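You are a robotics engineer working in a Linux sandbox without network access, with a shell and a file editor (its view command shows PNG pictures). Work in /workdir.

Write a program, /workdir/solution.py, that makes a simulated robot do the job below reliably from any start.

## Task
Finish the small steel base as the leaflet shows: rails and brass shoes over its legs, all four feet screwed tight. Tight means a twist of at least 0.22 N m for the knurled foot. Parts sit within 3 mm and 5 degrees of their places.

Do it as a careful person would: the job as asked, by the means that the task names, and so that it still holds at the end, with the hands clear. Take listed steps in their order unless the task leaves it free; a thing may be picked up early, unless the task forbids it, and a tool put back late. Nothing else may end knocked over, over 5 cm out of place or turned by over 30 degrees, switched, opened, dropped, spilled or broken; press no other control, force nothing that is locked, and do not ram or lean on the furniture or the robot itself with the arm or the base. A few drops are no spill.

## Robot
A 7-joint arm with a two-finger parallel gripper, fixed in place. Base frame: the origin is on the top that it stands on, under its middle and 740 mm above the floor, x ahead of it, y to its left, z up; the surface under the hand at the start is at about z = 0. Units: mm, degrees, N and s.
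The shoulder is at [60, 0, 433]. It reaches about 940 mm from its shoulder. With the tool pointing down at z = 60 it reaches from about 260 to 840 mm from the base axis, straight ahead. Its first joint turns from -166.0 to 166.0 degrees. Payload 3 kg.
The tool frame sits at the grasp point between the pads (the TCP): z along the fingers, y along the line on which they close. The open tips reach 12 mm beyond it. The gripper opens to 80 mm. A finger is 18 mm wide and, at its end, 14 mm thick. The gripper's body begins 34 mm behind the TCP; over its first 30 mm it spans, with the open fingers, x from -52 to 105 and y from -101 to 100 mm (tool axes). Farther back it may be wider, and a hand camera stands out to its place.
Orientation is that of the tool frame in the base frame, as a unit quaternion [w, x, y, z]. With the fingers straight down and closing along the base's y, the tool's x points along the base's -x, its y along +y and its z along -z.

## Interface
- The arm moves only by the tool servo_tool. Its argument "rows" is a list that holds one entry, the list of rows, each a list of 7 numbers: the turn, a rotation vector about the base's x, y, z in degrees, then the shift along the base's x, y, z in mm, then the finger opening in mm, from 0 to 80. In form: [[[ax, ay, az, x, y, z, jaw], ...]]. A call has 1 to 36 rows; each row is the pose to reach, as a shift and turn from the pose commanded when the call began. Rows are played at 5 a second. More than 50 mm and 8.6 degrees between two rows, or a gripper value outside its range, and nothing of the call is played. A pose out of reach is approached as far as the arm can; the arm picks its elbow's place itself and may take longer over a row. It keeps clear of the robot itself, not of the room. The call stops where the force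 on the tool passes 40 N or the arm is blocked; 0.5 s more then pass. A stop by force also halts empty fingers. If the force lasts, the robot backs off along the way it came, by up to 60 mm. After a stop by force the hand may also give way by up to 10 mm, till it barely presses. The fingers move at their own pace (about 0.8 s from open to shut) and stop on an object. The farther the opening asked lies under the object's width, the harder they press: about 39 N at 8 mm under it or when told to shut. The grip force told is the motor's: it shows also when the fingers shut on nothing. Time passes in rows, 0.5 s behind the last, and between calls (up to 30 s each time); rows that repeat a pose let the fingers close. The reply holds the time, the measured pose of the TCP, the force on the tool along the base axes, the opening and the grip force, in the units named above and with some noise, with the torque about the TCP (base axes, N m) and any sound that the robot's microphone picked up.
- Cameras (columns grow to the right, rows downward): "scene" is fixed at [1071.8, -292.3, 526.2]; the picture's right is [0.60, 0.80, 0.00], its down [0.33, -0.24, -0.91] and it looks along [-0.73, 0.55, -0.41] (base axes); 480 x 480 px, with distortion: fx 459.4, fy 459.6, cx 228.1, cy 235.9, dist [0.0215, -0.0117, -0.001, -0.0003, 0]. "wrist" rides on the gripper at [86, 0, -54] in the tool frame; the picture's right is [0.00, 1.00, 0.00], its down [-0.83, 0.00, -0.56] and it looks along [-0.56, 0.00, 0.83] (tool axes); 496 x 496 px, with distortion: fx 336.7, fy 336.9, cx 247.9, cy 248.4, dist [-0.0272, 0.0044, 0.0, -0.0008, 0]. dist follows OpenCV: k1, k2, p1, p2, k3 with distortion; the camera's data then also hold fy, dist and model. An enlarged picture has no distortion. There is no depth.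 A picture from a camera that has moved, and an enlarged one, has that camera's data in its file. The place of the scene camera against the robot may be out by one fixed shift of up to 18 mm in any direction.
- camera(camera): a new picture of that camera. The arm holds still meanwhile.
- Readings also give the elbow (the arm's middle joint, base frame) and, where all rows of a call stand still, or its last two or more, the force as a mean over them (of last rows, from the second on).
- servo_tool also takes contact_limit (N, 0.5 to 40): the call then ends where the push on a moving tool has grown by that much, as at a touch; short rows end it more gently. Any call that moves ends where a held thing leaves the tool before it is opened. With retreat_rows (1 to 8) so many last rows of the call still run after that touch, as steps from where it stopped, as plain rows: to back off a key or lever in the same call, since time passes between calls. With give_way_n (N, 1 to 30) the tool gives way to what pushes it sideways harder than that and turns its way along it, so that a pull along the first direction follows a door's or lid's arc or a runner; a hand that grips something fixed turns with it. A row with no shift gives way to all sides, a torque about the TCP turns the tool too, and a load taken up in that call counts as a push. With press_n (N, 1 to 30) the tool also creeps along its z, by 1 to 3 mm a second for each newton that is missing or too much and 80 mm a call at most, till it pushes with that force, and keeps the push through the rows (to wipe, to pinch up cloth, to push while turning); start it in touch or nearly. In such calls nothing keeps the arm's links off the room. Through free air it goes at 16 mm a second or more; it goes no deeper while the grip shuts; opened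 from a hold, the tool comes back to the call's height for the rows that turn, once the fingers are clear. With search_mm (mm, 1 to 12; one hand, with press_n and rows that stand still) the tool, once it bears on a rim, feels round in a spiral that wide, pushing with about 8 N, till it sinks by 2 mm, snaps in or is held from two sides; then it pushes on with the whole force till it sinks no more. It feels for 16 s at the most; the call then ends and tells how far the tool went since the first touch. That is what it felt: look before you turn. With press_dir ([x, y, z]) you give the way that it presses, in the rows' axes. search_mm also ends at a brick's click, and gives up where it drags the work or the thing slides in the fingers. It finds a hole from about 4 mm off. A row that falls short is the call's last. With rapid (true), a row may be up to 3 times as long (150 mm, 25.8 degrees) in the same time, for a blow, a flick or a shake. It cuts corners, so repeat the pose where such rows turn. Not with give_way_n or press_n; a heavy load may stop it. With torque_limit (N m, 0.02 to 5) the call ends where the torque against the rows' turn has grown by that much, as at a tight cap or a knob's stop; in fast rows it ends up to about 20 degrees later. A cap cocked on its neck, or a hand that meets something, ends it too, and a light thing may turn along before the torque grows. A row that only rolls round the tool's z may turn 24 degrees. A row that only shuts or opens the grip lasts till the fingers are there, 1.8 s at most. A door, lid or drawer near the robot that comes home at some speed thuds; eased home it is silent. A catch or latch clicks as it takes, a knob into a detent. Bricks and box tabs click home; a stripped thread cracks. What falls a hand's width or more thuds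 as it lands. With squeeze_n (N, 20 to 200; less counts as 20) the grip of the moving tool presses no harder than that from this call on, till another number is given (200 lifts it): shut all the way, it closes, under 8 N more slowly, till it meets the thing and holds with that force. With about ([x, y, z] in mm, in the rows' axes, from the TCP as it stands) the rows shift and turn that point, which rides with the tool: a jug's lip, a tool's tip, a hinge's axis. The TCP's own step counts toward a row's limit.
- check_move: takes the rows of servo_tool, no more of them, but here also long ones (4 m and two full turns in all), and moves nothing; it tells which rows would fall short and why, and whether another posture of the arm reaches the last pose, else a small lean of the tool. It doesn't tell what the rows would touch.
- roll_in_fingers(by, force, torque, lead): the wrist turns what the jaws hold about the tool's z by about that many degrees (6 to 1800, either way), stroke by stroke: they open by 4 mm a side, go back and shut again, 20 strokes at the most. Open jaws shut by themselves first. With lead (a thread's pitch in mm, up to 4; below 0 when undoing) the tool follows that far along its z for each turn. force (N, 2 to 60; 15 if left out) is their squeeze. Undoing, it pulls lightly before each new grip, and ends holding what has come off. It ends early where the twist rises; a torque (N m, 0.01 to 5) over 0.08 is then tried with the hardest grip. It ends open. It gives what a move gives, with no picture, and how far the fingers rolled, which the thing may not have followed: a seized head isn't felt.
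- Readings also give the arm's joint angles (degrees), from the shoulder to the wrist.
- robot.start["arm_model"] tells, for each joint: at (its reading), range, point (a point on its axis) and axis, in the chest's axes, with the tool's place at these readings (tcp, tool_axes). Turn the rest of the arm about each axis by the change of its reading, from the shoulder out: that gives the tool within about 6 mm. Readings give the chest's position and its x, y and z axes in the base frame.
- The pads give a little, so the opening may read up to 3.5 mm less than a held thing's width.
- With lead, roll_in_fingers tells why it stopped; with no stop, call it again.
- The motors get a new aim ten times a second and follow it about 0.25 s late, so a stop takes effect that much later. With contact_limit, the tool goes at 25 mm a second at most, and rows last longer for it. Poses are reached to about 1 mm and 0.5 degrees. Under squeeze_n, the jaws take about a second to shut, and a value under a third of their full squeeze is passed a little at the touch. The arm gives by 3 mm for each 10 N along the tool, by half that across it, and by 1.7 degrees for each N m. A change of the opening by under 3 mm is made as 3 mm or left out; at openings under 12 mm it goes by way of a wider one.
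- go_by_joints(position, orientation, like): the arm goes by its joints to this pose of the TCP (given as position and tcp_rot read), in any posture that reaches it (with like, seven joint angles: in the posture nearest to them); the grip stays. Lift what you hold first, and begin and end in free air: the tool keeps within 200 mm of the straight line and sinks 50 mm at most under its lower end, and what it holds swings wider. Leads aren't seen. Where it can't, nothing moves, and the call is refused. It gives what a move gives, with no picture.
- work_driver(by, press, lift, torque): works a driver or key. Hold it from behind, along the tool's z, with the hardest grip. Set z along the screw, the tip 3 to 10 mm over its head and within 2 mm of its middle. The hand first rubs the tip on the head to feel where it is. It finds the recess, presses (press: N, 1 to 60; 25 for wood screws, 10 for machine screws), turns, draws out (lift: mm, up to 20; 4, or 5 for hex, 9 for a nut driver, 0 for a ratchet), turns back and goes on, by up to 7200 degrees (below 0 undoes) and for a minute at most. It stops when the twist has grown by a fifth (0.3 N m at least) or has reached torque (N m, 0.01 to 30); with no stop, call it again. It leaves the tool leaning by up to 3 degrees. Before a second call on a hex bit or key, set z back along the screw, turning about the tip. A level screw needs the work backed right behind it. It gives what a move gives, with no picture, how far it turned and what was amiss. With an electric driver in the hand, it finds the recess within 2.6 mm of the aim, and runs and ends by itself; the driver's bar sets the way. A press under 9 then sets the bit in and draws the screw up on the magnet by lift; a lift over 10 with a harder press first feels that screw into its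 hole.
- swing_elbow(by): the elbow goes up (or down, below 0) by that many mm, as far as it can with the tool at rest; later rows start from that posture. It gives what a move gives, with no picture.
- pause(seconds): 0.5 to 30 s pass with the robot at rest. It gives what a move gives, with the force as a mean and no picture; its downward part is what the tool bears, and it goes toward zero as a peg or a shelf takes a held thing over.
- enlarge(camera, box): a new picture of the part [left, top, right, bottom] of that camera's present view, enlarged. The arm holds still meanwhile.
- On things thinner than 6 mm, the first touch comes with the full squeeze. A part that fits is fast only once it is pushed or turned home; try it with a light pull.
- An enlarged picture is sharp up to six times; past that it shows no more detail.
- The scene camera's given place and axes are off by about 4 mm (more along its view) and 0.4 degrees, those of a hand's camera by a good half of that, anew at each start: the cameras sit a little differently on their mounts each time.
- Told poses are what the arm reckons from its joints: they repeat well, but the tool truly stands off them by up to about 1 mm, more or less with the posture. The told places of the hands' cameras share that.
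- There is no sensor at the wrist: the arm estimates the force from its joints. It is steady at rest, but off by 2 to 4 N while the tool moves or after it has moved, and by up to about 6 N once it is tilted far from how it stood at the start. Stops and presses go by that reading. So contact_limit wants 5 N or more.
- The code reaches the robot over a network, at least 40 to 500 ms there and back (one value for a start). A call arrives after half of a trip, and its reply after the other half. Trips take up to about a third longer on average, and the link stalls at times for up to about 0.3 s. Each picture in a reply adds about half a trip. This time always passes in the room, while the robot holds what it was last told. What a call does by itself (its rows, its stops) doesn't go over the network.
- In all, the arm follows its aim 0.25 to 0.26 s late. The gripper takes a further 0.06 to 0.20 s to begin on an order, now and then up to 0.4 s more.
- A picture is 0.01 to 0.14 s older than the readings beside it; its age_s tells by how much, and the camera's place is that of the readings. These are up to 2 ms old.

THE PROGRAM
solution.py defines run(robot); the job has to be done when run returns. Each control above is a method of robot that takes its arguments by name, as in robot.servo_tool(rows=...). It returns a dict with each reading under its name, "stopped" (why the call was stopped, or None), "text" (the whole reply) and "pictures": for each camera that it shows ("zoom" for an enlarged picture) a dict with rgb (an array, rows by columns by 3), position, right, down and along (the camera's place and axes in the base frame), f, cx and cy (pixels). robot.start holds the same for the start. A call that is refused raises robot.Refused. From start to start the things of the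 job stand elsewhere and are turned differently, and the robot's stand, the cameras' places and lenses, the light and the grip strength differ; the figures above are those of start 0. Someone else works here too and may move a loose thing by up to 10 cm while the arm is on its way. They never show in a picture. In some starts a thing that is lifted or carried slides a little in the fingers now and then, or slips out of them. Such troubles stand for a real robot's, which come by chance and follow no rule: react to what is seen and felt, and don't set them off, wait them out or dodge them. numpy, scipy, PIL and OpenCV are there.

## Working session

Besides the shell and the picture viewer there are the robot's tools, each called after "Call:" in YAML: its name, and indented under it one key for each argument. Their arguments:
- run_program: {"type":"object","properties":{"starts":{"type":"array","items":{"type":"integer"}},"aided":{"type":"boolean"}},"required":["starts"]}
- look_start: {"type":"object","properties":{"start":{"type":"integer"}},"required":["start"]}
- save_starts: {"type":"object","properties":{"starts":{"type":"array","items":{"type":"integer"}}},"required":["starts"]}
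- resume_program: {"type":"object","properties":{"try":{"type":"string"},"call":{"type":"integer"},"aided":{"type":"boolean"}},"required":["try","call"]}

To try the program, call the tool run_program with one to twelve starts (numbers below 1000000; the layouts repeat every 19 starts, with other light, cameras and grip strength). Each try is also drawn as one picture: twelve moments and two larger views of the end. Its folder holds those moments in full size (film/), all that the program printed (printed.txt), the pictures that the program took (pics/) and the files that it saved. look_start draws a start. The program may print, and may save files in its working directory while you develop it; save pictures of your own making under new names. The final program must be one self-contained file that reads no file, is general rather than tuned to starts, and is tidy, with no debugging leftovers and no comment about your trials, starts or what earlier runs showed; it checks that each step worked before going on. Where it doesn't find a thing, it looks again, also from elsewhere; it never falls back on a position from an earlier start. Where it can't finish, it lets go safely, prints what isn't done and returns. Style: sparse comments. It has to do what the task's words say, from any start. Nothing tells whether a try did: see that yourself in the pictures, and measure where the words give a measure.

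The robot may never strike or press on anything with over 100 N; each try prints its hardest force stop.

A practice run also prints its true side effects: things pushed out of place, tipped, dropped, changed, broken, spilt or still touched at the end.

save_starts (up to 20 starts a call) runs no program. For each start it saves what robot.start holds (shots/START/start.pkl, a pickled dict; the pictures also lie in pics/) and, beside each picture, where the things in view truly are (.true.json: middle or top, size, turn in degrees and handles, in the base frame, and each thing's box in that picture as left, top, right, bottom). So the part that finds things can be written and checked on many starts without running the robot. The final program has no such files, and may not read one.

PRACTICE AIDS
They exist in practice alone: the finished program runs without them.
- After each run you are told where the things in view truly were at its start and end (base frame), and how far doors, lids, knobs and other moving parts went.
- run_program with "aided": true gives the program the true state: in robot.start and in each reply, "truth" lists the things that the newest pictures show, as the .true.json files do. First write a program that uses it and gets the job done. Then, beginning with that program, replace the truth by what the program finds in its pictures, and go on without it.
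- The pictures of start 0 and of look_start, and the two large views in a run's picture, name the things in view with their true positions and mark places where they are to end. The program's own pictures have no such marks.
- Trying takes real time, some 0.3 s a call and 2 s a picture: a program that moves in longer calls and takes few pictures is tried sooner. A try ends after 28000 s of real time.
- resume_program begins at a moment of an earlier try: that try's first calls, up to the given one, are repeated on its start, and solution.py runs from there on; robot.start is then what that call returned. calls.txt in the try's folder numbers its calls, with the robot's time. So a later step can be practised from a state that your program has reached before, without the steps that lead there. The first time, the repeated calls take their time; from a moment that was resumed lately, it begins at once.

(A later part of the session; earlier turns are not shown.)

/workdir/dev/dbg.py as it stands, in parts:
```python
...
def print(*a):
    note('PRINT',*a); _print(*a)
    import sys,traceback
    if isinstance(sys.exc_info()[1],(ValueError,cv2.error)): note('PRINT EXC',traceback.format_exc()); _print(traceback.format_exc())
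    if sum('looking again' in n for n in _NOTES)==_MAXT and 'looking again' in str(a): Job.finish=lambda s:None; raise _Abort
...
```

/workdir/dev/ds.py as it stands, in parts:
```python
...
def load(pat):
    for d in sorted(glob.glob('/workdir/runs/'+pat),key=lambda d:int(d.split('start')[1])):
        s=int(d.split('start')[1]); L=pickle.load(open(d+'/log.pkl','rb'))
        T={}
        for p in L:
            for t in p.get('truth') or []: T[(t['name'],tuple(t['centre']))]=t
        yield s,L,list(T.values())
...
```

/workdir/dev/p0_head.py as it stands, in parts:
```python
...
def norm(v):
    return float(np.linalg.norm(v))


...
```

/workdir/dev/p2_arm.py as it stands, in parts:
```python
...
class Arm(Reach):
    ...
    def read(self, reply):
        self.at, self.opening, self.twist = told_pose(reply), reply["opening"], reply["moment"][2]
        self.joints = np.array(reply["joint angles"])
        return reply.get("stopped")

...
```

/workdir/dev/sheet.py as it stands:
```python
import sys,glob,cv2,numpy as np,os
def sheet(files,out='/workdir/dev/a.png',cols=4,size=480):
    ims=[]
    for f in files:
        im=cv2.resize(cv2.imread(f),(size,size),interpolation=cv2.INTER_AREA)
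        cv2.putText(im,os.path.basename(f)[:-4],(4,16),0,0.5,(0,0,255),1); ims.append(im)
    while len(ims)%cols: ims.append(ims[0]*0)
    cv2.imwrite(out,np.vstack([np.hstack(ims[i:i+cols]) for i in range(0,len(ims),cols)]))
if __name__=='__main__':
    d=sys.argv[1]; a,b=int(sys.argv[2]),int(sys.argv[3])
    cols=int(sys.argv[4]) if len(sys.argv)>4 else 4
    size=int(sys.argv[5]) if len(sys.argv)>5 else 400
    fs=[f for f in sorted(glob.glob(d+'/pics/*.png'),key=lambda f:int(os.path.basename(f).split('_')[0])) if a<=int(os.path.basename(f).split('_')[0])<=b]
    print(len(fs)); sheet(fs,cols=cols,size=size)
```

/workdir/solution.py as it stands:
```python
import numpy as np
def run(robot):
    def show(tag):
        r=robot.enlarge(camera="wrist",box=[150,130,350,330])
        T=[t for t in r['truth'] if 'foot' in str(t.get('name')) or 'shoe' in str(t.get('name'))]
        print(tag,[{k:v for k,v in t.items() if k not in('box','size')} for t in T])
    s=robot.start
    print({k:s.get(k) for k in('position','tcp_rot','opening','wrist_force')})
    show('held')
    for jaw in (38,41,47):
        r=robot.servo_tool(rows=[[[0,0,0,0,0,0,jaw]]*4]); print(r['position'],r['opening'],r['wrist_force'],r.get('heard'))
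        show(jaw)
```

Call:
resume_program:
  try: "035_start190"
  call: 465
  aided: true

```text
start 190: the program ran to its end; ended at 1027 s after 7 calls; force stops 0; side effects: none; picture: runs/036_start190/film.png
truly, at the start (base frame, mm): long walnut rail middle [90.0, 334.0, 7.0], turned 93.0 degrees; long walnut rail middle [-6.0, 325.0, 7.0], turned 90.0 degrees; short maple rail middle [503.0, 382.0, 7.0], turned 89.0 degrees; short maple rail middle [612.0, 433.0, 7.0], turned 79.0 degrees; brass leg shoe middle [419.0, 87.0, 17.0], turned -156.0 degrees; brass leg shoe middle [246.0, 240.0, 17.0], turned -121.0 degrees; brass leg shoe middle [475.0, 70.0, 17.0], turned -56.0 degrees; brass leg shoe middle [239.0, 140.0, 17.0], turned -160.0 degrees; knurled foot middle [325.0, 226.0, 18.0], turned 120.0 degrees; knurled foot middle [478.0, 147.0, 18.0], turned -86.0 degrees; knurled foot middle [312.0, 100.0, 18.0], turned 7.0 degrees; knurled foot middle [617.0, 210.0, 22.0], turned 0.0 degrees; small steel base middle [300.0, 375.0, 70.0], turned 0.0 degrees
truly, at the end (base frame, mm): long walnut rail middle [299.0, 454.0, 87.0], turned -180.0 degrees; long walnut rail middle [300.0, 294.0, 87.0], turned -180.0 degrees; short maple rail middle [425.0, 374.0, 101.0], turned 90.0 degrees; short maple rail middle [175.0, 373.0, 101.0], turned 90.0 degrees; brass leg shoe middle [425.0, 454.0, 125.0], turned -90.0 degrees; brass leg shoe middle [426.0, 294.0, 125.0], turned -90.0 degrees; brass leg shoe middle [174.0, 454.0, 125.0], turned -1.0 degrees; brass leg shoe middle [175.0, 293.0, 125.0], turned -180.0 degrees; knurled foot middle [175.0, 454.0, 146.0], turned 31.0 degrees; knurled foot middle [209.0, 247.0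, 13.0], turned 105.0 degrees; knurled foot middle [312.0, 100.0, 18.0], turned 7.0 degrees; knurled foot middle [617.0, 210.0, 22.0], turned 0.0 degrees; small steel base middle [300.0, 374.0, 70.0], turned 0.0 degrees; leaflet middle [8.0, 621.0, 133.0], turned 1.0 degrees
z': [108.0, 142.0]}, {'name': 'brass leg shoe', 'centre': [175.0, 293.0, 125.0], 'yaw': -180.0, 'tilt': 0, 'foot_top_z': [108.0, 143.0]}, {'name': 'knurled foot', 'centre': [175.0, 454.0, 146.0], 'yaw': 31.0, 'tilt': 0, 'foot_top_z': [128.0, 163.0]}, {'name': 'knurled foot', 'centre': [209.0, 248.0, 13.0], 'yaw': 104.0, 'tilt': 55, 'foot_top_z': [-16.0, 42.0]}, {'name': 'knurled foot', 'centre': [312.0, 100.0, 18.0], 'yaw': 7.0, 'tilt': 0, 'foot_top_z': [0.0, 35.0]}, {'name': 'knurled foot', 'centre': [617.0, 210.0, 22.0], 'yaw': 0.0, 'tilt': 0, 'foot_top_z': [4.0, 39.0]}]
[174.7, 292.1, 163.2] 41.3 [-0.6, -0.7, 1.6] None
41 [{'name': 'brass leg shoe', 'centre': [425.0, 454.0, 125.0], 'yaw': -90.0, 'tilt': 0, 'foot_top_z': [108.0, 143.0]}, {'name': 'brass leg shoe', 'centre': [426.0, 294.0, 125.0], 'yaw': -90.0, 'tilt': 0, 'foot_top_z': [108.0, 143.0]}, {'name': 'brass leg shoe', 'centre': [174.0, 454.0, 125.0], 'yaw': -1.0, 'tilt': 0, 'foot_top_z': [108.0, 142.0]}, {'name': 'brass leg shoe', 'centre': [175.0, 293.0, 125.0], 'yaw': -180.0, 'tilt': 0, 'foot_top_z': [108.0, 143.0]}, {'name': 'knurled foot', 'centre': [175.0, 454.0, 146.0], 'yaw': 31.0, 'tilt': 0, 'foot_top_z': [128.0, 163.0]}, {'name': 'knurled foot', 'centre': [209.0, 247.0, 13.0], 'yaw': 105.0, 'tilt': 55, 'foot_top_z': [-16.0, 42.0]}, {'name': 'knurled foot', 'centre': [312.0, 100.0, 18.0], 'yaw': 7.0, 'tilt': 0, 'foot_top_z': [0.0, 35.0]}, {'name': 'knurled foot', 'centre': [617.0, 210.0, 22.0], 'yaw': 0.0, 'tilt': 0, 'foot_top_z':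 [4.0, 39.0]}]
[174.7, 292.1, 163.2] 47.5 [-0.6, -0.6, 1.7] None
47 [{'name': 'brass leg shoe', 'centre': [425.0, 454.0, 125.0], 'yaw': -90.0, 'tilt': 0, 'foot_top_z': [108.0, 143.0]}, {'name': 'brass leg shoe', 'centre': [426.0, 294.0, 125.0], 'yaw': -90.0, 'tilt': 0, 'foot_top_z': [108.0, 143.0]}, {'name': 'brass leg shoe', 'centre': [174.0, 454.0, 125.0], 'yaw': -1.0, 'tilt': 0, 'foot_top_z': [108.0, 142.0]}, {'name': 'brass leg shoe', 'centre': [175.0, 293.0, 125.0], 'yaw': -180.0, 'tilt': 0, 'foot_top_z': [108.0, 143.0]}, {'name': 'knurled foot', 'centre': [175.0, 454.0, 146.0], 'yaw': 31.0, 'tilt': 0, 'foot_top_z': [128.0, 163.0]}, {'name': 'knurled foot', 'centre': [209.0, 247.0, 13.0], 'yaw': 105.0, 'tilt': 55, 'foot_top_z': [-16.0, 42.0]}, {'name': 'knurled foot', 'centre': [312.0, 100.0, 18.0], 'yaw': 7.0, 'tilt': 0, 'foot_top_z': [0.0, 35.0]}, {'name': 'knurled foot', 'centre': [617.0, 210.0, 22.0], 'yaw': 0.0, 'tilt': 0, 'foot_top_z': [4.0, 39.0]}]
```

```bash
cd /workdir; python - <<'E'
import re
for l in open('runs/036_start190/printed.txt'):
    l=l.strip()
    if 'knurled' in l:
        T=eval(l[l.index('['):]); print(l[:l.index('[')],[t for t in T if 'foot' in t['name'].split()][1:2], [t['centre'] for t in T if 'shoe' in t['name']][3:])
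    else: print(l[:200])
E
cat runs/036_start190/calls.txt | tail -9; ls runs/036_start190/pics; python dev/sheet.py runs/036_start190 0 2000 4 420
```

```text
{'position': [174.8, 293.3, 163.9], 'tcp_rot': [-0.004, 0.709, -0.705, 0.007], 'opening': 34.3, 'wrist_force': [-0.1, 1.6, 2.4]}
held  [{'name': 'knurled foot', 'centre': [175.0, 293.0, 153.0], 'yaw': -56.0, 'tilt': 1, 'foot_top_z': [136.0, 171.0]}] [[175.0, 293.0, 125.0]]
[174.7, 292.1, 163.2] 38.4 [-0.6, -0.6, 1.7] None
38  [{'name': 'knurled foot', 'centre': [209.0, 248.0, 13.0], 'yaw': 104.0, 'tilt': 55, 'foot_top_z': [-16.0, 42.0]}] [[175.0, 293.0, 125.0]]
[174.7, 292.1, 163.2] 41.3 [-0.6, -0.7, 1.6] None
41  [{'name': 'knurled foot', 'centre': [209.0, 247.0, 13.0], 'yaw': 105.0, 'tilt': 55, 'foot_top_z': [-16.0, 42.0]}] [[175.0, 293.0, 125.0]]
[174.7, 292.1, 163.2] 47.5 [-0.6, -0.6, 1.7] None
47  [{'name': 'knurled foot', 'centre': [209.0, 247.0, 13.0], 'yaw': 105.0, 'tilt': 55, 'foot_top_z': [-16.0, 42.0]}] [[175.0, 293.0, 125.0]]
464 1020.1 s servo_tool
465 1020.4 s enlarge
466 1020.8 s enlarge
467 1022.6 s servo_tool
468 1022.9 s enlarge
469 1024.6 s servo_tool
470 1024.9 s enlarge
471 1026.9 s servo_tool
472 1027.2 s enlarge
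522_zoom.json
522_zoom.png
523_zoom.json
523_zoom.png
525_zoom.json
525_zoom.png
527_zoom.json
527_zoom.png
529_zoom.json
529_zoom.png
5
```

View /workdir/dev/a.png

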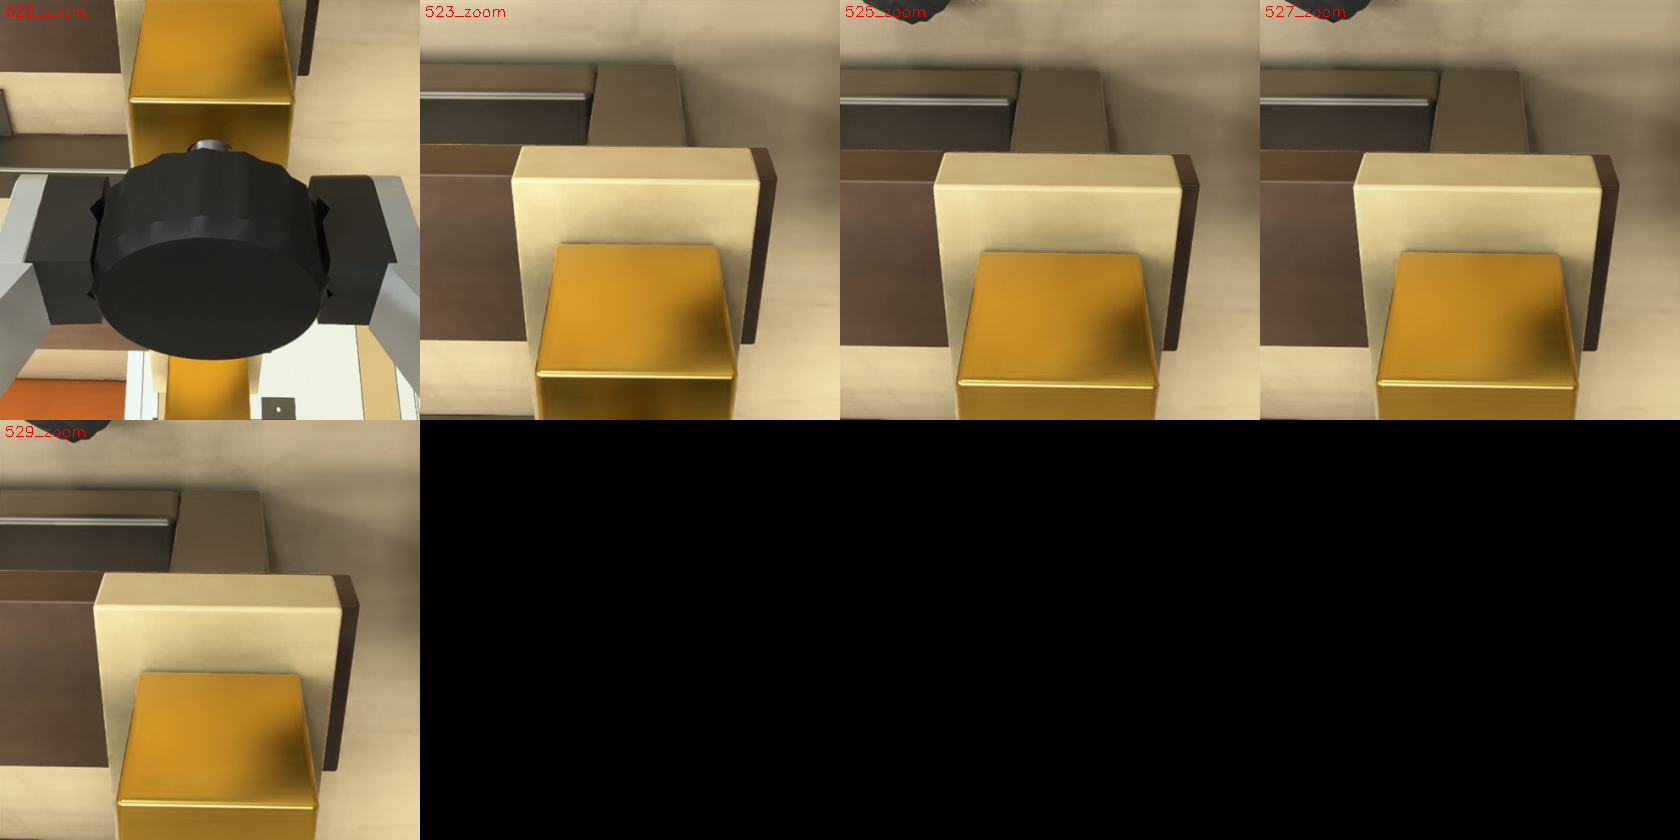

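```bash
cd /workdir; cat > dev/rel.py <<'E'
import numpy as np
def run(robot):
    def show(tag,r0):
        r=robot.camera(camera="wrist")
        T=[t for t in r['truth'] if t['name']=='knurled foot' and np.hypot(t['centre'][0]-175,t['centre'][1]-293)<110]
        print(tag,r0['position'],r0['opening'],r0['wrist_force'],r0['moment'],r0.get('heard'),r0.get('stopped'),[(t['centre'],t['tilt'],t['foot_top_z']) for t in T])
    def go(tag,rows,**k): show(tag,robot.servo_tool(rows=[rows],**k))
    show('held',robot.start)
E
cp dev/rel.py solution.py; cat >> solution.py <<'E'
    go('relax',[[0,0,0,0.1,1.2,0.7,0]]*4)
    go('open',[[0,0,0,0,0,0,46]]*4)
E
```

```text
(no output)
```

Call:
resume_program:
  try: "035_start190"
  call: 465
  aided: true

```text
start 190: the program ran to its end; ended at 1025 s after 5 calls; force stops 0; side effects: none; picture: runs/037_start190/film.png
truly, at the start (base frame, mm): long walnut rail middle [90.0, 334.0, 7.0], turned 93.0 degrees; long walnut rail middle [-6.0, 325.0, 7.0], turned 90.0 degrees; short maple rail middle [503.0, 382.0, 7.0], turned 89.0 degrees; short maple rail middle [612.0, 433.0, 7.0], turned 79.0 degrees; brass leg shoe middle [419.0, 87.0, 17.0], turned -156.0 degrees; brass leg shoe middle [246.0, 240.0, 17.0], turned -121.0 degrees; brass leg shoe middle [475.0, 70.0, 17.0], turned -56.0 degrees; brass leg shoe middle [239.0, 140.0, 17.0], turned -160.0 degrees; knurled foot middle [325.0, 226.0, 18.0], turned 120.0 degrees; knurled foot middle [478.0, 147.0, 18.0], turned -86.0 degrees; knurled foot middle [312.0, 100.0, 18.0], turned 7.0 degrees; knurled foot middle [617.0, 210.0, 22.0], turned 0.0 degrees; small steel base middle [300.0, 375.0, 70.0], turned 0.0 degrees
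truly, at the end (base frame, mm): long walnut rail middle [299.0, 454.0, 87.0], turned -180.0 degrees; long walnut rail middle [300.0, 294.0, 87.0], turned -180.0 degrees; short maple rail middle [425.0, 374.0, 101.0], turned 90.0 degrees; short maple rail middle [175.0, 373.0, 101.0], turned 90.0 degrees; brass leg shoe middle [425.0, 454.0, 125.0], turned -90.0 degrees; brass leg shoe middle [426.0, 294.0, 125.0], turned -90.0 degrees; brass leg shoe middle [175.0, 454.0, 125.0], turned -1.0 degrees; brass leg shoe middle [175.0, 294.0, 125.0], turned -180.0 degrees; knurled foot middle [175.0, 454.0, 146.0], turned 30.0 degrees; knurled foot middle [175.0, 294.0, 151.0], turned -58.0 degrees; knurled foot middle [312.0, 100.0, 18.0], turned 7.0 degrees; knurled foot middle [617.0, 210.0, 22.0], turned 0.0 degrees; small steel base middle [300.0, 374.0, 70.0], turned 0.0 degrees; leaflet middle [8.0, 621.0, 133.0], turned 1.0 degrees
held [174.8, 293.1, 164.0] 34.3 [-0.1, 1.6, 2.4] [0.27, 0.04, 0.15] None None [([175.0, 293.0, 153.0], 1, [136.0, 171.0])]
relax [174.8, 293.1, 163.8] 34.3 [-0.6, -0.5, 1.8] [0.23, 0.06, 0.13] None None [([175.0, 293.0, 153.0], 1, [136.0, 171.0])]
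open [174.6, 293.2, 163.8] 46.3 [0.0, -1.0, 1.9] [0.16, 0.03, 0.18] None None [([175.0, 294.0, 151.0], 0, [133.0, 168.0])]
```

```bash
cd /workdir; cat > dev/rel.py <<'E'
import numpy as np
def run(robot):
    G=np.zeros(3)
    def foot():
        r=robot.camera(camera="wrist")
        T=[t for t in r['truth'] if t['name']=='knurled foot' and np.hypot(t['centre'][0]-175,t['centre'][1]-293)<110]
        return (T[0]['tilt'],T[0]['foot_top_z'][1]) if T else (99,0)
    def go(p,jaw,n=4,**k):
        nonlocal G
        r=robot.servo_tool(rows=[[[0,0,0,*map(float,np.array(p)-G),jaw]]*n],**k); G=np.array(p,float); return r
    C=np.array([0.1,1.2,0.7])
    go(C,0); go(C,46)
E
cp dev/rel.py solution.py; cat >> solution.py <<'E'
    for m in (0,0.8,1.5,2.2):
        for a in (90,270,0,180):
            go(C-[0,0,2.5],46); go(C-[0,0,2.5],0,squeeze_n=24); r0=go(C,0)
            d=m*np.array([np.cos(np.radians(a)),np.sin(np.radians(a)),0])
            r=go(C+d,0); h=foot(); r2=go(C+d,46); f=foot()
            print(m,a,'off',np.round(np.array(r['position'])-r2['position'],1),'F',np.round(np.array(r['wrist_force'])-r2['wrist_force'],1),h,'->',f,r2.get('heard') or '')
            if f[0]>5: return
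E
```

```text
(no output)
```

Call:
resume_program:
  try: "035_start190"
  call: 465
  aided: true

```text
start 190: the program ran to its end; ended at 1033 s after 9 calls; force stops 0; side effects: none; picture: runs/038_start190/film.png
truly, at the start (base frame, mm): long walnut rail middle [90.0, 334.0, 7.0], turned 93.0 degrees; long walnut rail middle [-6.0, 325.0, 7.0], turned 90.0 degrees; short maple rail middle [503.0, 382.0, 7.0], turned 89.0 degrees; short maple rail middle [612.0, 433.0, 7.0], turned 79.0 degrees; brass leg shoe middle [419.0, 87.0, 17.0], turned -156.0 degrees; brass leg shoe middle [246.0, 240.0, 17.0], turned -121.0 degrees; brass leg shoe middle [475.0, 70.0, 17.0], turned -56.0 degrees; brass leg shoe middle [239.0, 140.0, 17.0], turned -160.0 degrees; knurled foot middle [325.0, 226.0, 18.0], turned 120.0 degrees; knurled foot middle [478.0, 147.0, 18.0], turned -86.0 degrees; knurled foot middle [312.0, 100.0, 18.0], turned 7.0 degrees; knurled foot middle [617.0, 210.0, 22.0], turned 0.0 degrees; small steel base middle [300.0, 375.0, 70.0], turned 0.0 degrees
truly, at the end (base frame, mm): long walnut rail middle [299.0, 454.0, 87.0], turned -180.0 degrees; long walnut rail middle [300.0, 294.0, 87.0], turned -180.0 degrees; short maple rail middle [425.0, 374.0, 101.0], turned 90.0 degrees; short maple rail middle [175.0, 373.0, 101.0], turned 90.0 degrees; brass leg shoe middle [425.0, 454.0, 125.0], turned -90.0 degrees; brass leg shoe middle [425.0, 294.0, 125.0], turned -90.0 degrees; brass leg shoe middle [175.0, 454.0, 125.0], turned -1.0 degrees; brass leg shoe middle [175.0, 294.0, 125.0], turned 180.0 degrees; knurled foot middle [175.0, 454.0, 146.0], turned 30.0 degrees; knurled foot middle [175.0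, 302.0, 152.0], turned -72.0 degrees; knurled foot middle [312.0, 100.0, 18.0], turned 7.0 degrees; knurled foot middle [617.0, 210.0, 22.0], turned 0.0 degrees; small steel base middle [300.0, 374.0, 70.0], turned 0.0 degrees; leaflet middle [8.0, 621.0, 133.0], turned 1.0 degrees
0 90 off [0.  0.  0.1] F [ 0.   0.1 -0.2] (32, 181.0) -> (36, 179.0)
```

```bash
cd /workdir; cat > dev/rel.py <<'E'
import numpy as np
def run(robot):
    G=np.zeros(3)
    def foot():
        r=robot.camera(camera="wrist")
        T=[t for t in r['truth'] if t['name']=='knurled foot' and np.hypot(t['centre'][0]-175,t['centre'][1]-293)<110]
        return (T[0]['tilt'],T[0]['foot_top_z'][1],T[0]['centre'][:2]) if T else (99,0)
    def go(p,jaw,n=4,**k):
        nonlocal G
        r=robot.servo_tool(rows=[[[0,0,0,*map(float,np.array(p)-G),jaw]]*n],**k); G=np.array(p,float)
        f=foot(); print(np.round(p,1),jaw,r['position'],r['opening'],r['wrist_force'],f,r.get('heard') or '',r.get('stopped') or '')
        return f
    C=np.array([0.1,1.2,0.7])
E
cp dev/rel.py solution.py; cat >> solution.py <<'E'
    go(C,0); go(C,46); go(C-[0,0,2.5],46); go(C-[0,0,2.5],0,squeeze_n=24); go(C-[0,0,1.2],0); go(C,0); go(C,46)
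E
```

```text
(no output)
```

Call:
resume_program:
  try: "035_start190"
  call: 465
  aided: true

```text
start 190: the program ran to its end; ended at 1036 s after 14 calls; force stops 0; side effects: none; picture: runs/039_start190/film.png
truly, at the start (base frame, mm): long walnut rail middle [90.0, 334.0, 7.0], turned 93.0 degrees; long walnut rail middle [-6.0, 325.0, 7.0], turned 90.0 degrees; short maple rail middle [503.0, 382.0, 7.0], turned 89.0 degrees; short maple rail middle [612.0, 433.0, 7.0], turned 79.0 degrees; brass leg shoe middle [419.0, 87.0, 17.0], turned -156.0 degrees; brass leg shoe middle [246.0, 240.0, 17.0], turned -121.0 degrees; brass leg shoe middle [475.0, 70.0, 17.0], turned -56.0 degrees; brass leg shoe middle [239.0, 140.0, 17.0], turned -160.0 degrees; knurled foot middle [325.0, 226.0, 18.0], turned 120.0 degrees; knurled foot middle [478.0, 147.0, 18.0], turned -86.0 degrees; knurled foot middle [312.0, 100.0, 18.0], turned 7.0 degrees; knurled foot middle [617.0, 210.0, 22.0], turned 0.0 degrees; small steel base middle [300.0, 375.0, 70.0], turned 0.0 degrees
truly, at the end (base frame, mm): long walnut rail middle [299.0, 454.0, 87.0], turned -180.0 degrees; long walnut rail middle [300.0, 294.0, 87.0], turned -180.0 degrees; short maple rail middle [425.0, 374.0, 101.0], turned 90.0 degrees; short maple rail middle [175.0, 373.0, 101.0], turned 90.0 degrees; brass leg shoe middle [425.0, 454.0, 125.0], turned -90.0 degrees; brass leg shoe middle [426.0, 294.0, 125.0], turned -90.0 degrees; brass leg shoe middle [175.0, 454.0, 125.0], turned -1.0 degrees; brass leg shoe middle [175.0, 293.0, 125.0], turned -180.0 degrees; knurled foot middle [175.0, 454.0, 146.0], turned 31.0 degrees; knurled foot middle [175.0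, 293.0, 151.0], turned -78.0 degrees; knurled foot middle [312.0, 100.0, 18.0], turned 7.0 degrees; knurled foot middle [617.0, 210.0, 22.0], turned 0.0 degrees; small steel base middle [300.0, 374.0, 70.0], turned 0.0 degrees; leaflet middle [8.0, 621.0, 133.0], turned 1.0 degrees
[0.1 1.2 0.7] 0 [174.8, 293.1, 163.9] 34.3 [-0.4, -0.6, 1.7] (1, 171.0, [175.0, 293.0])  
[0.1 1.2 0.7] 46 [174.7, 293.2, 163.8] 46.3 [-0.4, -0.8, 2.0] (0, 168.0, [175.0, 294.0])  
[ 0.1  1.2 -1.8] 46 [175.1, 293.2, 161.7] 46.3 [-0.3, -0.6, 1.6] (0, 168.0, [175.0, 294.0])  
[ 0.1  1.2 -1.8] 0 [175.2, 293.2, 161.7] 34.3 [-1.5, -0.5, 2.2] (0, 168.0, [175.0, 294.0])  
[ 0.1  1.2 -0.5] 0 [175.4, 292.8, 161.7] 34.3 [-2.0, -2.3, -1.1] (0, 168.0, [175.0, 293.0])  
[0.1 1.2 0.7] 0 [175.2, 293.4, 163.4] 34.3 [-0.8, -0.1, 0.4] (0, 170.0, [175.0, 294.0])  
[0.1 1.2 0.7] 46 [175.1, 293.4, 163.4] 46.3 [-0.7, -0.1, 0.7] (0, 168.0, [175.0, 293.0])
```

```bash
cd /workdir; cat > dev/rel.py <<'E'
import numpy as np
def run(robot):
    G=np.zeros(3); rng=np.random.default_rng(1)
    def foot():
        r=robot.camera(camera="wrist")
        T=[t for t in r['truth'] if t['name']=='knurled foot' and np.hypot(t['centre'][0]-175,t['centre'][1]-293)<110]
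        return (T[0]['tilt'],T[0]['foot_top_z'][1]) if T else (99,0)
    def go(p,jaw,n=1,rest=3,**k):
        nonlocal G
        d=np.array(p)-G
        r=robot.servo_tool(rows=[[[0,0,0,*map(float,d*min((t+1)/n,1)),jaw] for t in range(n+rest)]],**k); G=np.array(p,float)
        if r.get('stopped') or r.get('heard'): print('!!',r.get('stopped'),r.get('heard'))
        return r
    C=np.array([0.1,1.2,0.7]); Z=np.array([0,0,1.])
E
cp dev/rel.py solution.py; cat >> solution.py <<'E'
    go(C,0)
    for h in np.arange(0.5,3.6,0.5):
        r=go(C-Z*h,0); print(h,r['position'],r['wrist_force'],foot())
    go(C-Z*2.7,0); go(C-Z*2.7,46); print('first',foot())
    out=[]
    for i in range(45):
        h=(1.5,2.5,3.5)[i%3]
        go(C-Z*2.5,0,squeeze_n=24); go(C-Z*2.5+Z*(h+1),0,n=6,rest=0); go(C-Z*2.5+Z*h,0); a=foot(); go(G,46); f=foot()
        out.append((a[1],f[1]) if f[0]>2 or a[0]>2 else int(a[1]-100))
        if f[0]>5: print('FAIL',i,h,a,f); break
    print(out)
E
```

```text
(no output)
```

Call:
resume_program:
  try: "035_start190"
  call: 465
  aided: true

```text
start 190: the program ran to its end; ended at 1405 s after 288 calls; force stops 0; side effects: none; picture: runs/040_start190/film.png
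truly, at the start (base frame, mm): long walnut rail middle [90.0, 334.0, 7.0], turned 93.0 degrees; long walnut rail middle [-6.0, 325.0, 7.0], turned 90.0 degrees; short maple rail middle [503.0, 382.0, 7.0], turned 89.0 degrees; short maple rail middle [612.0, 433.0, 7.0], turned 79.0 degrees; brass leg shoe middle [419.0, 87.0, 17.0], turned -156.0 degrees; brass leg shoe middle [246.0, 240.0, 17.0], turned -121.0 degrees; brass leg shoe middle [475.0, 70.0, 17.0], turned -56.0 degrees; brass leg shoe middle [239.0, 140.0, 17.0], turned -160.0 degrees; knurled foot middle [325.0, 226.0, 18.0], turned 120.0 degrees; knurled foot middle [478.0, 147.0, 18.0], turned -86.0 degrees; knurled foot middle [312.0, 100.0, 18.0], turned 7.0 degrees; knurled foot middle [617.0, 210.0, 22.0], turned 0.0 degrees; small steel base middle [300.0, 375.0, 70.0], turned 0.0 degrees
truly, at the end (base frame, mm): long walnut rail middle [299.0, 453.0, 87.0], turned -180.0 degrees; long walnut rail middle [300.0, 293.0, 87.0], turned -180.0 degrees; short maple rail middle [425.0, 373.0, 101.0], turned 90.0 degrees; short maple rail middle [175.0, 372.0, 101.0], turned 90.0 degrees; brass leg shoe middle [424.0, 454.0, 125.0], turned -90.0 degrees; brass leg shoe middle [425.0, 294.0, 125.0], turned -90.0 degrees; brass leg shoe middle [174.0, 453.0, 125.0], turned -1.0 degrees; brass leg shoe middle [175.0, 292.0, 125.0], turned -180.0 degrees; knurled foot middle [174.0, 453.0, 146.0], turned 31.0 degrees; knurled foot middle [175.0, 293.0, 151.0], turned -62.0 degrees; knurled foot middle [312.0, 100.0, 18.0], turned 7.0 degrees; knurled foot middle [617.0, 210.0, 22.0], turned 0.0 degrees; small steel base middle [300.0, 373.0, 70.0], turned 0.0 degrees; leaflet middle [8.0, 621.0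, 133.0], turned 1.0 degrees
0.5 [174.8, 293.1, 163.9] [-0.4, -0.9, 1.7] (1, 171.0)
1.0 [174.8, 293.4, 163.0] [0.5, 0.4, 1.6] (2, 171.0)
1.5 [174.8, 293.4, 163.0] [0.7, 0.5, 1.5] (2, 171.0)
2.0 [174.9, 292.2, 161.5] [0.3, -3.5, -0.2] (0, 168.0)
2.5 [174.9, 292.2, 161.5] [2.7, -4.6, 2.4] (0, 168.0)
3.0 [174.9, 292.2, 161.5] [1.0, -4.5, 2.8] (0, 168.0)
3.5 [174.9, 292.2, 161.4] [0.8, -8.2, 12.4] (0, 168.0)
first (0, 168.0)
[71, 70, 71, 69, 70, 70, 68, 70, 70, 69, 71, 70, 69, 70, 70, 69, 71, 71, 68, 69, 70, 69, 70, 71, 68, 71, 70, 68, 69, 70, 68, 70, 71, 69, 69, 71, 69, 70, 72, 69, 70, 70, 69, 71, 71]
```

```bash
cd /workdir; cat > dev/rel.py <<'E'
import numpy as np
from scipy.spatial.transform import Rotation as Rot
def run(robot):
    G=np.zeros(3); Q=Rot.identity(); rng=np.random.default_rng(1)
    def foot():
        r=robot.camera(camera="wrist")
        T=[t for t in r['truth'] if t['name']=='knurled foot' and np.hypot(t['centre'][0]-175,t['centre'][1]-293)<110]
        return (T[0]['tilt'],int(T[0]['foot_top_z'][1])) if T else (99,0)
    def go(p,jaw,n=1,rest=3,R=(0,0,0),**k):
        nonlocal G,Q
        d=np.array(p)-G; R=Rot.from_rotvec(R,degrees=True); w=(R*Q.inv()).as_rotvec(degrees=True)
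        r=robot.servo_tool(rows=[[[*map(float,np.r_[w,d]*min((t+1)/n,1)),jaw] for t in range(n+rest)]],**k); G=np.array(p,float); Q=R
        if r.get('stopped') or r.get('heard'): print('!!',(r.get('stopped') or '')[:90],r.get('heard'))
        if r.get('stopped'): G=np.array(r['position'])-P0
        return r
    P0=np.array([174.7,292.1,163.2]); Z=np.array([0,0,1.]); C=np.array([0.1,1.2,0.7])
    go(C,0); go(C-Z*2.7,0,n=5); B=np.array([0.2,0.2,-1.7]); go(B,0); go(B,46); print('first',foot())
E
cp dev/rel.py solution.py; cat >> solution.py <<'E'
    out=[]
    for i in range(70):
        h=rng.uniform(2,3.5); d=np.r_[rng.uniform(-1.6,1.6,2),0]; w=np.r_[rng.uniform(-2,2,2),0]
        go(B,46,rest=1); go(B,0,squeeze_n=24); go(B+Z*5,0,n=6,rest=0); go(B+Z*h+d,0,n=3,R=w); a=foot(); go(G,46,R=w); f=foot()
        out.append(f'{a[0]}/{a[1]-100}')
        if f[0]>3: print('FAIL',i,h,d,w,a,f); break
    print(*out)
E
```

```text
(no output)
```

Call:
resume_program:
  try: "035_start190"
  call: 465
  aided: true

```text
start 190: the program ran to its end; ended at 1038 s after 12 calls; force stops 0; side effects: none; picture: runs/041_start190/film.png
truly, at the start (base frame, mm): long walnut rail middle [90.0, 334.0, 7.0], turned 93.0 degrees; long walnut rail middle [-6.0, 325.0, 7.0], turned 90.0 degrees; short maple rail middle [503.0, 382.0, 7.0], turned 89.0 degrees; short maple rail middle [612.0, 433.0, 7.0], turned 79.0 degrees; brass leg shoe middle [419.0, 87.0, 17.0], turned -156.0 degrees; brass leg shoe middle [246.0, 240.0, 17.0], turned -121.0 degrees; brass leg shoe middle [475.0, 70.0, 17.0], turned -56.0 degrees; brass leg shoe middle [239.0, 140.0, 17.0], turned -160.0 degrees; knurled foot middle [325.0, 226.0, 18.0], turned 120.0 degrees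; knurled foot middle [478.0, 147.0, 18.0], turned -86.0 degrees; knurled foot middle [312.0, 100.0, 18.0], turned 7.0 degrees; knurled foot middle [617.0, 210.0, 22.0], turned 0.0 degrees; small steel base middle [300.0, 375.0, 70.0], turned 0.0 degrees
truly, at the end (base frame, mm): long walnut rail middle [299.0, 453.0, 87.0], turned -179.0 degrees; long walnut rail middle [300.0, 293.0, 87.0], turned -180.0 degrees; short maple rail middle [425.0, 373.0, 101.0], turned 90.0 degrees; short maple rail middle [175.0, 371.0, 101.0], turned 90.0 degrees; brass leg shoe middle [424.0, 454.0, 125.0], turned -90.0 degrees; brass leg shoe middle [425.0, 294.0, 125.0], turned -90.0 degrees; brass leg shoe middle [174.0, 452.0, 125.0], turned -1.0 degrees; brass leg shoe middle [175.0, 292.0, 125.0], turned -179.0 degrees; knurled foot middle [174.0, 452.0, 146.0], turned 31.0 degrees; knurled foot middle [177.0, 300.0, 152.0], turned -40.0 degrees; knurled foot middle [312.0, 100.0, 18.0], turned 7.0 degrees; knurled foot middle [617.0, 210.0, 22.0], turned 0.0 degrees; small steel base middle [300.0, 373.0, 70.0], turned 0.0 degrees; leaflet middle [8.0, 621.0, 133.0], turned 1.0 degrees
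first (0, 168)
FAIL 0 2.767732437050385 [ 1.44148383 -1.13868924  0.        ] [ 1.79459779 -0.75267419  0.        ] (2, 172) (34, 181)
2/72
```

```bash
cd /workdir; python - <<'E'
s=open('dev/rel.py').read()
s=s.replace("        return (T[0]['tilt'],int(T[0]['foot_top_z'][1])) if T else (99,0)","        if T and T[0]['tilt']<1 and T[0]['foot_top_z'][1]<169.5: XY[:]=T[0]['centre'][:2]\n        return (T[0]['tilt'],int(T[0]['foot_top_z'][1])) if T else (99,0)")
s=s.replace("rng=np.random.default_rng(1)","rng=np.random.default_rng(1); XY=np.zeros(2)")
s=s.replace("if r.get('stopped') or r.get('heard'): print","if (r.get('stopped') and 'as much as was asked' not in r['stopped']) or r.get('heard'): print")
open('dev/rel.py','w').write(s)
E
cp dev/rel.py solution.py; cat >> solution.py <<'E'
    out=[]
    for i in range(70):
        B=np.r_[XY-P0[:2],-1.7]
        h=rng.uniform(-1,1); d=np.r_[rng.uniform(-1.3,1.3,2),0]; w=np.r_[rng.uniform(-1.5,1.5,2),0]
        go(B,46,rest=2); go(B,0,squeeze_n=24); go(B+Z*7,0,n=6,rest=0); go(B+Z*6+d,0,n=2,rest=1,R=w)
        r=go(B+Z*h+d,0,n=5,rest=1,R=w); a=foot(); r2=go(G,46,R=w); f=foot()
        out.append(f"{a[0]}/{a[1]-100}/{np.linalg.norm(np.array(r['wrist_force'])-r2['wrist_force']):.0f}")
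        if f[0]>3: print('FAIL',i,h,d,w,a,f); break
    print(*out, XY)
E
```

```text
(no output)
```

Call:
resume_program:
  try: "035_start190"
  call: 465
  aided: true

```text
start 190: the program ran to its end; ended at 1859 s after 565 calls; force stops 2, the hardest at 57 N; side effects: none; picture: runs/042_start190/film.png
truly, at the start (base frame, mm): long walnut rail middle [90.0, 334.0, 7.0], turned 93.0 degrees; long walnut rail middle [-6.0, 325.0, 7.0], turned 90.0 degrees; short maple rail middle [503.0, 382.0, 7.0], turned 89.0 degrees; short maple rail middle [612.0, 433.0, 7.0], turned 79.0 degrees; brass leg shoe middle [419.0, 87.0, 17.0], turned -156.0 degrees; brass leg shoe middle [246.0, 240.0, 17.0], turned -121.0 degrees; brass leg shoe middle [475.0, 70.0, 17.0], turned -56.0 degrees; brass leg shoe middle [239.0, 140.0, 17.0], turned -160.0 degrees; knurled foot middle [325.0, 226.0, 18.0], turned 120.0 degrees; knurled foot middle [478.0, 147.0, 18.0], turned -86.0 degrees; knurled foot middle [312.0, 100.0, 18.0], turned 7.0 degrees; knurled foot middle [617.0, 210.0, 22.0], turned 0.0 degrees; small steel base middle [300.0, 375.0, 70.0], turned 0.0 degrees
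truly, at the end (base frame, mm): long walnut rail middle [267.0, 417.0, 87.0], turned -175.0 degrees; long walnut rail middle [279.0, 258.0, 87.0], turned -176.0 degrees; short maple rail middle [397.0, 347.0, 101.0], turned 94.0 degrees; short maple rail middle [149.0, 327.0, 101.0], turned 94.0 degrees; brass leg shoe middle [391.0, 427.0, 125.0], turned -86.0 degrees; brass leg shoe middle [404.0, 268.0, 125.0], turned -85.0 degrees; brass leg shoe middle [142.0, 408.0, 125.0], turned 3.0 degrees; brass leg shoe middle [155.0, 248.0, 125.0], turned -176.0 degrees; knurled foot middle [142.0, 408.0, 146.0], turned 35.0 degrees; knurled foot middle [155.0, 248.0, 151.0], turned -63.0 degrees; knurled foot middle [312.0, 100.0, 18.0], turned 7.0 degrees; knurled foot middle [617.0, 210.0, 22.0], turned 0.0 degrees; small steel base middle [273.0, 338.0, 70.0], turned 4.0 degrees; leaflet middle [8.0, 621.0, 133.0], turned 1.0 degrees
first (0, 168)
!! stopped in row 1: the arm was blocked (arm near the robot's body); the commanded pose is n None
!! stopped in row 6: the held thing left the tool; the commanded pose is now the measured one None
!! stopped in row 5: the held thing left the tool; the commanded pose is now the measured one None
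!! stopped in row 6: the held thing left the tool; the commanded pose is now the measured one None
!! stopped in row 2: the force on the tool passed its limit at 40 N (the readings are from af None
!! stopped in row 3: the force on the tool passed its limit at 57 N (the readings are from af None
!! stopped in row 6: the held thing left the tool; the commanded pose is now the measured one None
0/68/3 0/68/7 0/68/5 0/68/2 2/70/4 0/68/1 1/70/3 1/70/1 3/71/1 0/68/3 0/68/21 0/68/7 0/69/9 0/68/5 0/68/9 0/68/6 0/68/4 0/68/15 0/68/9 0/68/13 0/68/12 0/68/4 0/69/6 0/68/5 0/68/13 0/68/15 0/68/11 0/68/25 0/68/29 1/75/16 0/68/3 1/73/12 0/68/11 0/68/5 0/68/9 1/73/16 1/71/12 0/68/27 0/68/23 0/68/4 0/68/22 0/68/0 0/68/8 0/68/2 0/68/8 0/68/1 0/68/0 0/68/0 0/68/0 0/68/0 0/68/0 0/68/0 0/68/0 0/68/0 0/68/0 0/68/0 0/68/1 0/68/0 0/68/0 0/68/0 0/68/0 0/68/0 0/68/0 0/68/0 0/68/0 0/68/0 0/68/1 0/68/0 0/68/0 0/68/0 [155. 248.]
```

```bash
cd /workdir; cat runs/035_start192/printed.txt runs/035_start193/printed.txt; for a in "192 695 762" "193 410 474"; do set -- $a; awk -v a=$2 -v b=$3 'NR>=a-1&&NR<=b{ if(p) printf "%s:%.1f%s ", $1, $2-p, ($4=="servo_tool"?"":substr($4,1,2)); p=$2}' runs/035_start$1/calls.txt; echo; echo; done; grep -h -B3 -A1 "passed its limit" runs/031_start176/notes.txt | cut -c1-200
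```

```text
the arm was stopped: stopped in row 2: the force on the tool passed its limit at 47 N (the readings are from after the stop); looking again
The base is finished.
the arm was stopped: stopped in row 2: the force on the tool passed its limit at 44 N (the readings are from after the stop); looking again
The base is finished.
695:1.6 696:7.6 697:1.5 698:0.4en 699:2.1 700:3.0 701:3.6 702:0.4en 703:2.3 704:0.3en 705:2.2 706:3.8 707:2.1 708:1.9 709:1.3 710:1.3 711:1.3 712:1.3 713:1.2 714:3.5 715:2.1 716:1.3 717:1.3 718:1.3 719:1.3 720:1.2 721:2.9 722:1.9 723:1.2 724:1.3 725:1.3 726:1.2 727:1.3 728:2.9 729:1.9 730:1.2 731:1.3 732:1.3 733:1.2 734:1.3 735:3.3 736:1.9 737:1.2 738:1.4 739:1.3 740:1.2 741:1.3 742:2.9 743:1.9 744:1.2 745:1.4 746:1.2 747:1.3 748:1.3 749:3.4 750:2.0 751:1.2 752:1.3 753:1.2 754:2.3 755:2.3 756:4.0 757:1.3 758:3.6go 759:1.9 760:0.4ca 761:1.4en 762:2.8 

410:3.2 411:4.1 412:0.4en 413:2.2 414:3.1 415:2.7 416:0.6en 417:2.4 418:0.5en 419:2.2 420:3.9 421:2.1 422:2.0 423:1.3 424:1.3 425:1.3 426:1.5 427:1.4 428:3.4 429:1.9 430:1.4 431:1.3 432:1.3 433:1.5 434:1.3 435:3.4 436:2.2 437:1.3 438:1.3 439:1.4 440:1.3 441:1.4 442:3.4 443:1.9 444:1.4 445:1.4 446:1.3 447:1.4 448:1.3 449:3.4 450:2.3 451:1.3 452:1.3 453:1.4 454:1.4 455:1.3 456:3.2 457:2.1 458:1.4 459:1.3 460:1.4 461:1.3 462:1.4 463:3.4 464:2.2 465:1.6 466:1.3 467:2.4 468:4.2 469:1.5 470:2.6go 471:1.9 472:0.5ca 473:1.4en 474:3.0 

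103 t=215 c=47 SLOT 0 180 [array([ 0.2, -1.5, -1.3]), array([ 0.3, -0.9, -1.3])]
103 t=215 c=47 PICK long walnut rail [ 710. -110.    6.] 0 grip [-57.   0.   1.] tilt 10 jaw 58 lifts 2
108 t=222 c=47 locate long walnut rail 0.84 [ 1.5 -1.9  0.4] 0.6
109 t=228 c=47 STOPPED stopped in row 23: the force on the tool passed its limit at 40 N (the readings are from after the stop); the commanded pose is now the measured one
111 t=231 c=47 PRINT the fingers met something on the way to the long walnut rail; looking again
```

```bash
cd /workdir; for d in runs/02[6-9]_* runs/03[014]_*; do grep -H -B1 "passed its limit at" $d/notes.txt | grep -v PRINT | cut -c6-140; done | grep -A1 -E "stroke| foot " | head -20; echo; grep -E "stroke| foot [0-9]" runs/028_start154/notes.txt | cut -c1-120 | head -30
```

```text
384 t=855 c=95 locate foot 0.74 [-0.5 -0.7 -0.9]
409 t=914 c=98 locate foot 0.99 [ 0.2 -0.5 -0.6]
428 t=960 c=99 foot 2 [ 0.8  -1.26  5.63]
437 t=976 c=99 stroke -0.02 [-0.02  0.18  0.05  0.08 -0.04] 34.2 [-1.04 -0.64 -0.36]
444 t=988 c=99 stroke 0.0 [0.13 0.13 0.02 0.05 0.09] 34.2 [-1.04 -0.64 -0.36]
451 t=999 c=99 stroke -0.01 [0.02 0.04 0.06 0.02 0.07] 34.2 [-1.34 -0.64 -0.16]
458 t=1011 c=99 stroke 0.07 [0.05 0.07 0.09 0.09 0.03] 34.2 [-1.14 -0.34 -0.26]
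465 t=1022 c=99 stroke 0.04 [0.17 0.11 0.05 0.13 0.06] 34.2 [-0.94 -1.14 -0.66]
472 t=1034 c=99 stroke 0.05 [0.12 0.03 0.   0.1  0.05] 34.5 [-1.64 -0.44 -0.66]
479 t=1046 c=99 stroke -0.02 [-0.02  0.11  0.04  0.02  0.11] 34.5 [-1.74 -1.14 -0.26]
486 t=1058 c=99 stroke -0.03 [ 0.04  0.1   0.01 -0.04  0.01] 34.5 [-0.74 -1.14 -0.76]
493 t=1070 c=99 stroke 0.09 [ 0.13  0.05  0.   -0.02 -0.02] 34.5 [-0.14 -0.74 -0.56]
500 t=1081 c=99 stroke -0.03 [ 0.1  -0.07 -0.12  0.06  0.26] 34.5 [-0.94 -0.44 -0.46]
504 t=1089 c=99 stroke 0.04 [0.33 0.24] 34.2 [-0.84 -0.44 -0.17]
508 t=1096 c=99 stroke 0.01 [0.38 0.17] 34.5 [-0.34 -0.84 -0.37]
512 t=1103 c=99 stroke 0.03 [0.17 0.23] 34.5 [-0.54 -0.84 -0.47]
516 t=1110 c=99 stroke -0.04 [0.28 0.47] 34.5 [-0.64 -0.74 -0.57]
520 t=1117 c=99 stroke 0.01 [0.28 0.51] 34.5 [-0.44 -1.34 -0.37]
524 t=1125 c=99 stroke -0.02 [0.29 0.27] 34.5 [-1.14 -0.94 -0.47]
532 t=1137 c=99 foot 2 [-1.8   1.35 -0.26]
541 t=1155 c=102 locate foot 0.66 [-0.8 -1.3 -0.8]
561 t=1204 c=103 foot 1 [0.58 0.41 5.67]
570 t=1221 c=103 stroke 0.08 [0.14 0.17 0.07 0.03 0.02] 34.2 [-0.69 -0.54 -0.09]
577 t=1232 c=103 stroke -0.01 [-0.07  0.01 -0.04  0.    0.03] 34.2 [-0.69 -0.54  0.01]
584 t=1242 c=103 stroke 0.06 [-0.07  0.12  0.07 -0.1   0.11] 34.2 [-0.89 -0.74 -0.09]
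591 t=1254 c=103 stroke -0.04 [0.05 0.04 0.05 0.04 0.11] 34.2 [-1.29 -0.74  0.01]
598 t=1265 c=103 stroke 0.02 [ 0.05  0.04 -0.07  0.23 -0.01] 34.2 [-0.79 -0.14 -0.39]
605 t=1276 c=103 stroke 0.05 [ 0.03  0.1   0.05  0.02 -0.01] 34.5 [-0.59 -0.14 -0.09]
612 t=1288 c=103 stroke -0.04 [-0.05 -0.08 -0.01  0.02  0.12] 34.5 [-0.99 -0.44  0.01]
619 t=1298 c=103 stroke 0.08 [ 0.06  0.02 -0.06  0.03  0.06] 34.5 [-0.79 -0.44 -0.39]
```

```bash
cd /workdir; python - <<'E'
import json,glob,os
for s,rng in ((192,(780,850)),(193,(455,525))):
    fs=sorted(glob.glob(f'runs/035_start{s}/pics/*.json'),key=lambda f:int(os.path.basename(f).split('_')[0]))
    print(s,[(os.path.basename(f)[:-5],[round(x) for x in json.load(open(f))['position']]) for f in fs if rng[0]<=int(os.path.basename(f).split('_')[0])<=rng[1]][:14])
E
ls runs/035_start192/film | head -20
```

```text
192 [('822_wrist', [299, 371, 780]), ('823_zoom', [299, 371, 780]), ('825_wrist', [298, 242, 780]), ('829_zoom', [176, 279, 296]), ('831_zoom', [203, 219, 270])]
193 [('455_zoom', [175, 206, 254]), ('457_zoom', [175, 206, 254]), ('460_zoom', [174, 207, 219]), ('464_zoom', [181, 280, 292]), ('466_zoom', [207, 220, 267]), ('522_wrist', [302, 372, 780]), ('523_zoom', [302, 372, 780]), ('525_wrist', [301, 242, 781])]
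00_0s.png
01_47s.png
02_88s.png
03_161s.png
04_276s.png
05_386s.png
06_605s.png
07_786s.png
08_969s.png
09_1194s.png
10_1396s.png
11_1679s.png
```

```bash
cd /workdir; cat > solution.py <<'E'
import numpy as np
def run(robot):
    def pr(tag,r): print(tag,r['position'],r['opening'],r['wrist_force'],r['moment'][2],np.round(r['joint angles']).astype(int).tolist(),r.get('heard') or '',(r.get('stopped') or '')[:70]); return r.get('stopped')
    pr('start',robot.start)
    for n in range(2):
        pr('back',robot.servo_tool(rows=[[[0,0,0,0,0,0,48]]*2+[[0,0,150*t/7,0,0,0.52*t/7,48] for t in range(1,8)]]))
        pr('grip',robot.servo_tool(rows=[[[0,0,0,0,0,0,0]]*4],squeeze_n=28))
        for k in range(5):
            if pr(k,robot.servo_tool(rows=[[[0,0,-15*t,0,0,-0.052*t,0] for t in (1,2)]])): return
E
```

```text
(no output)
```

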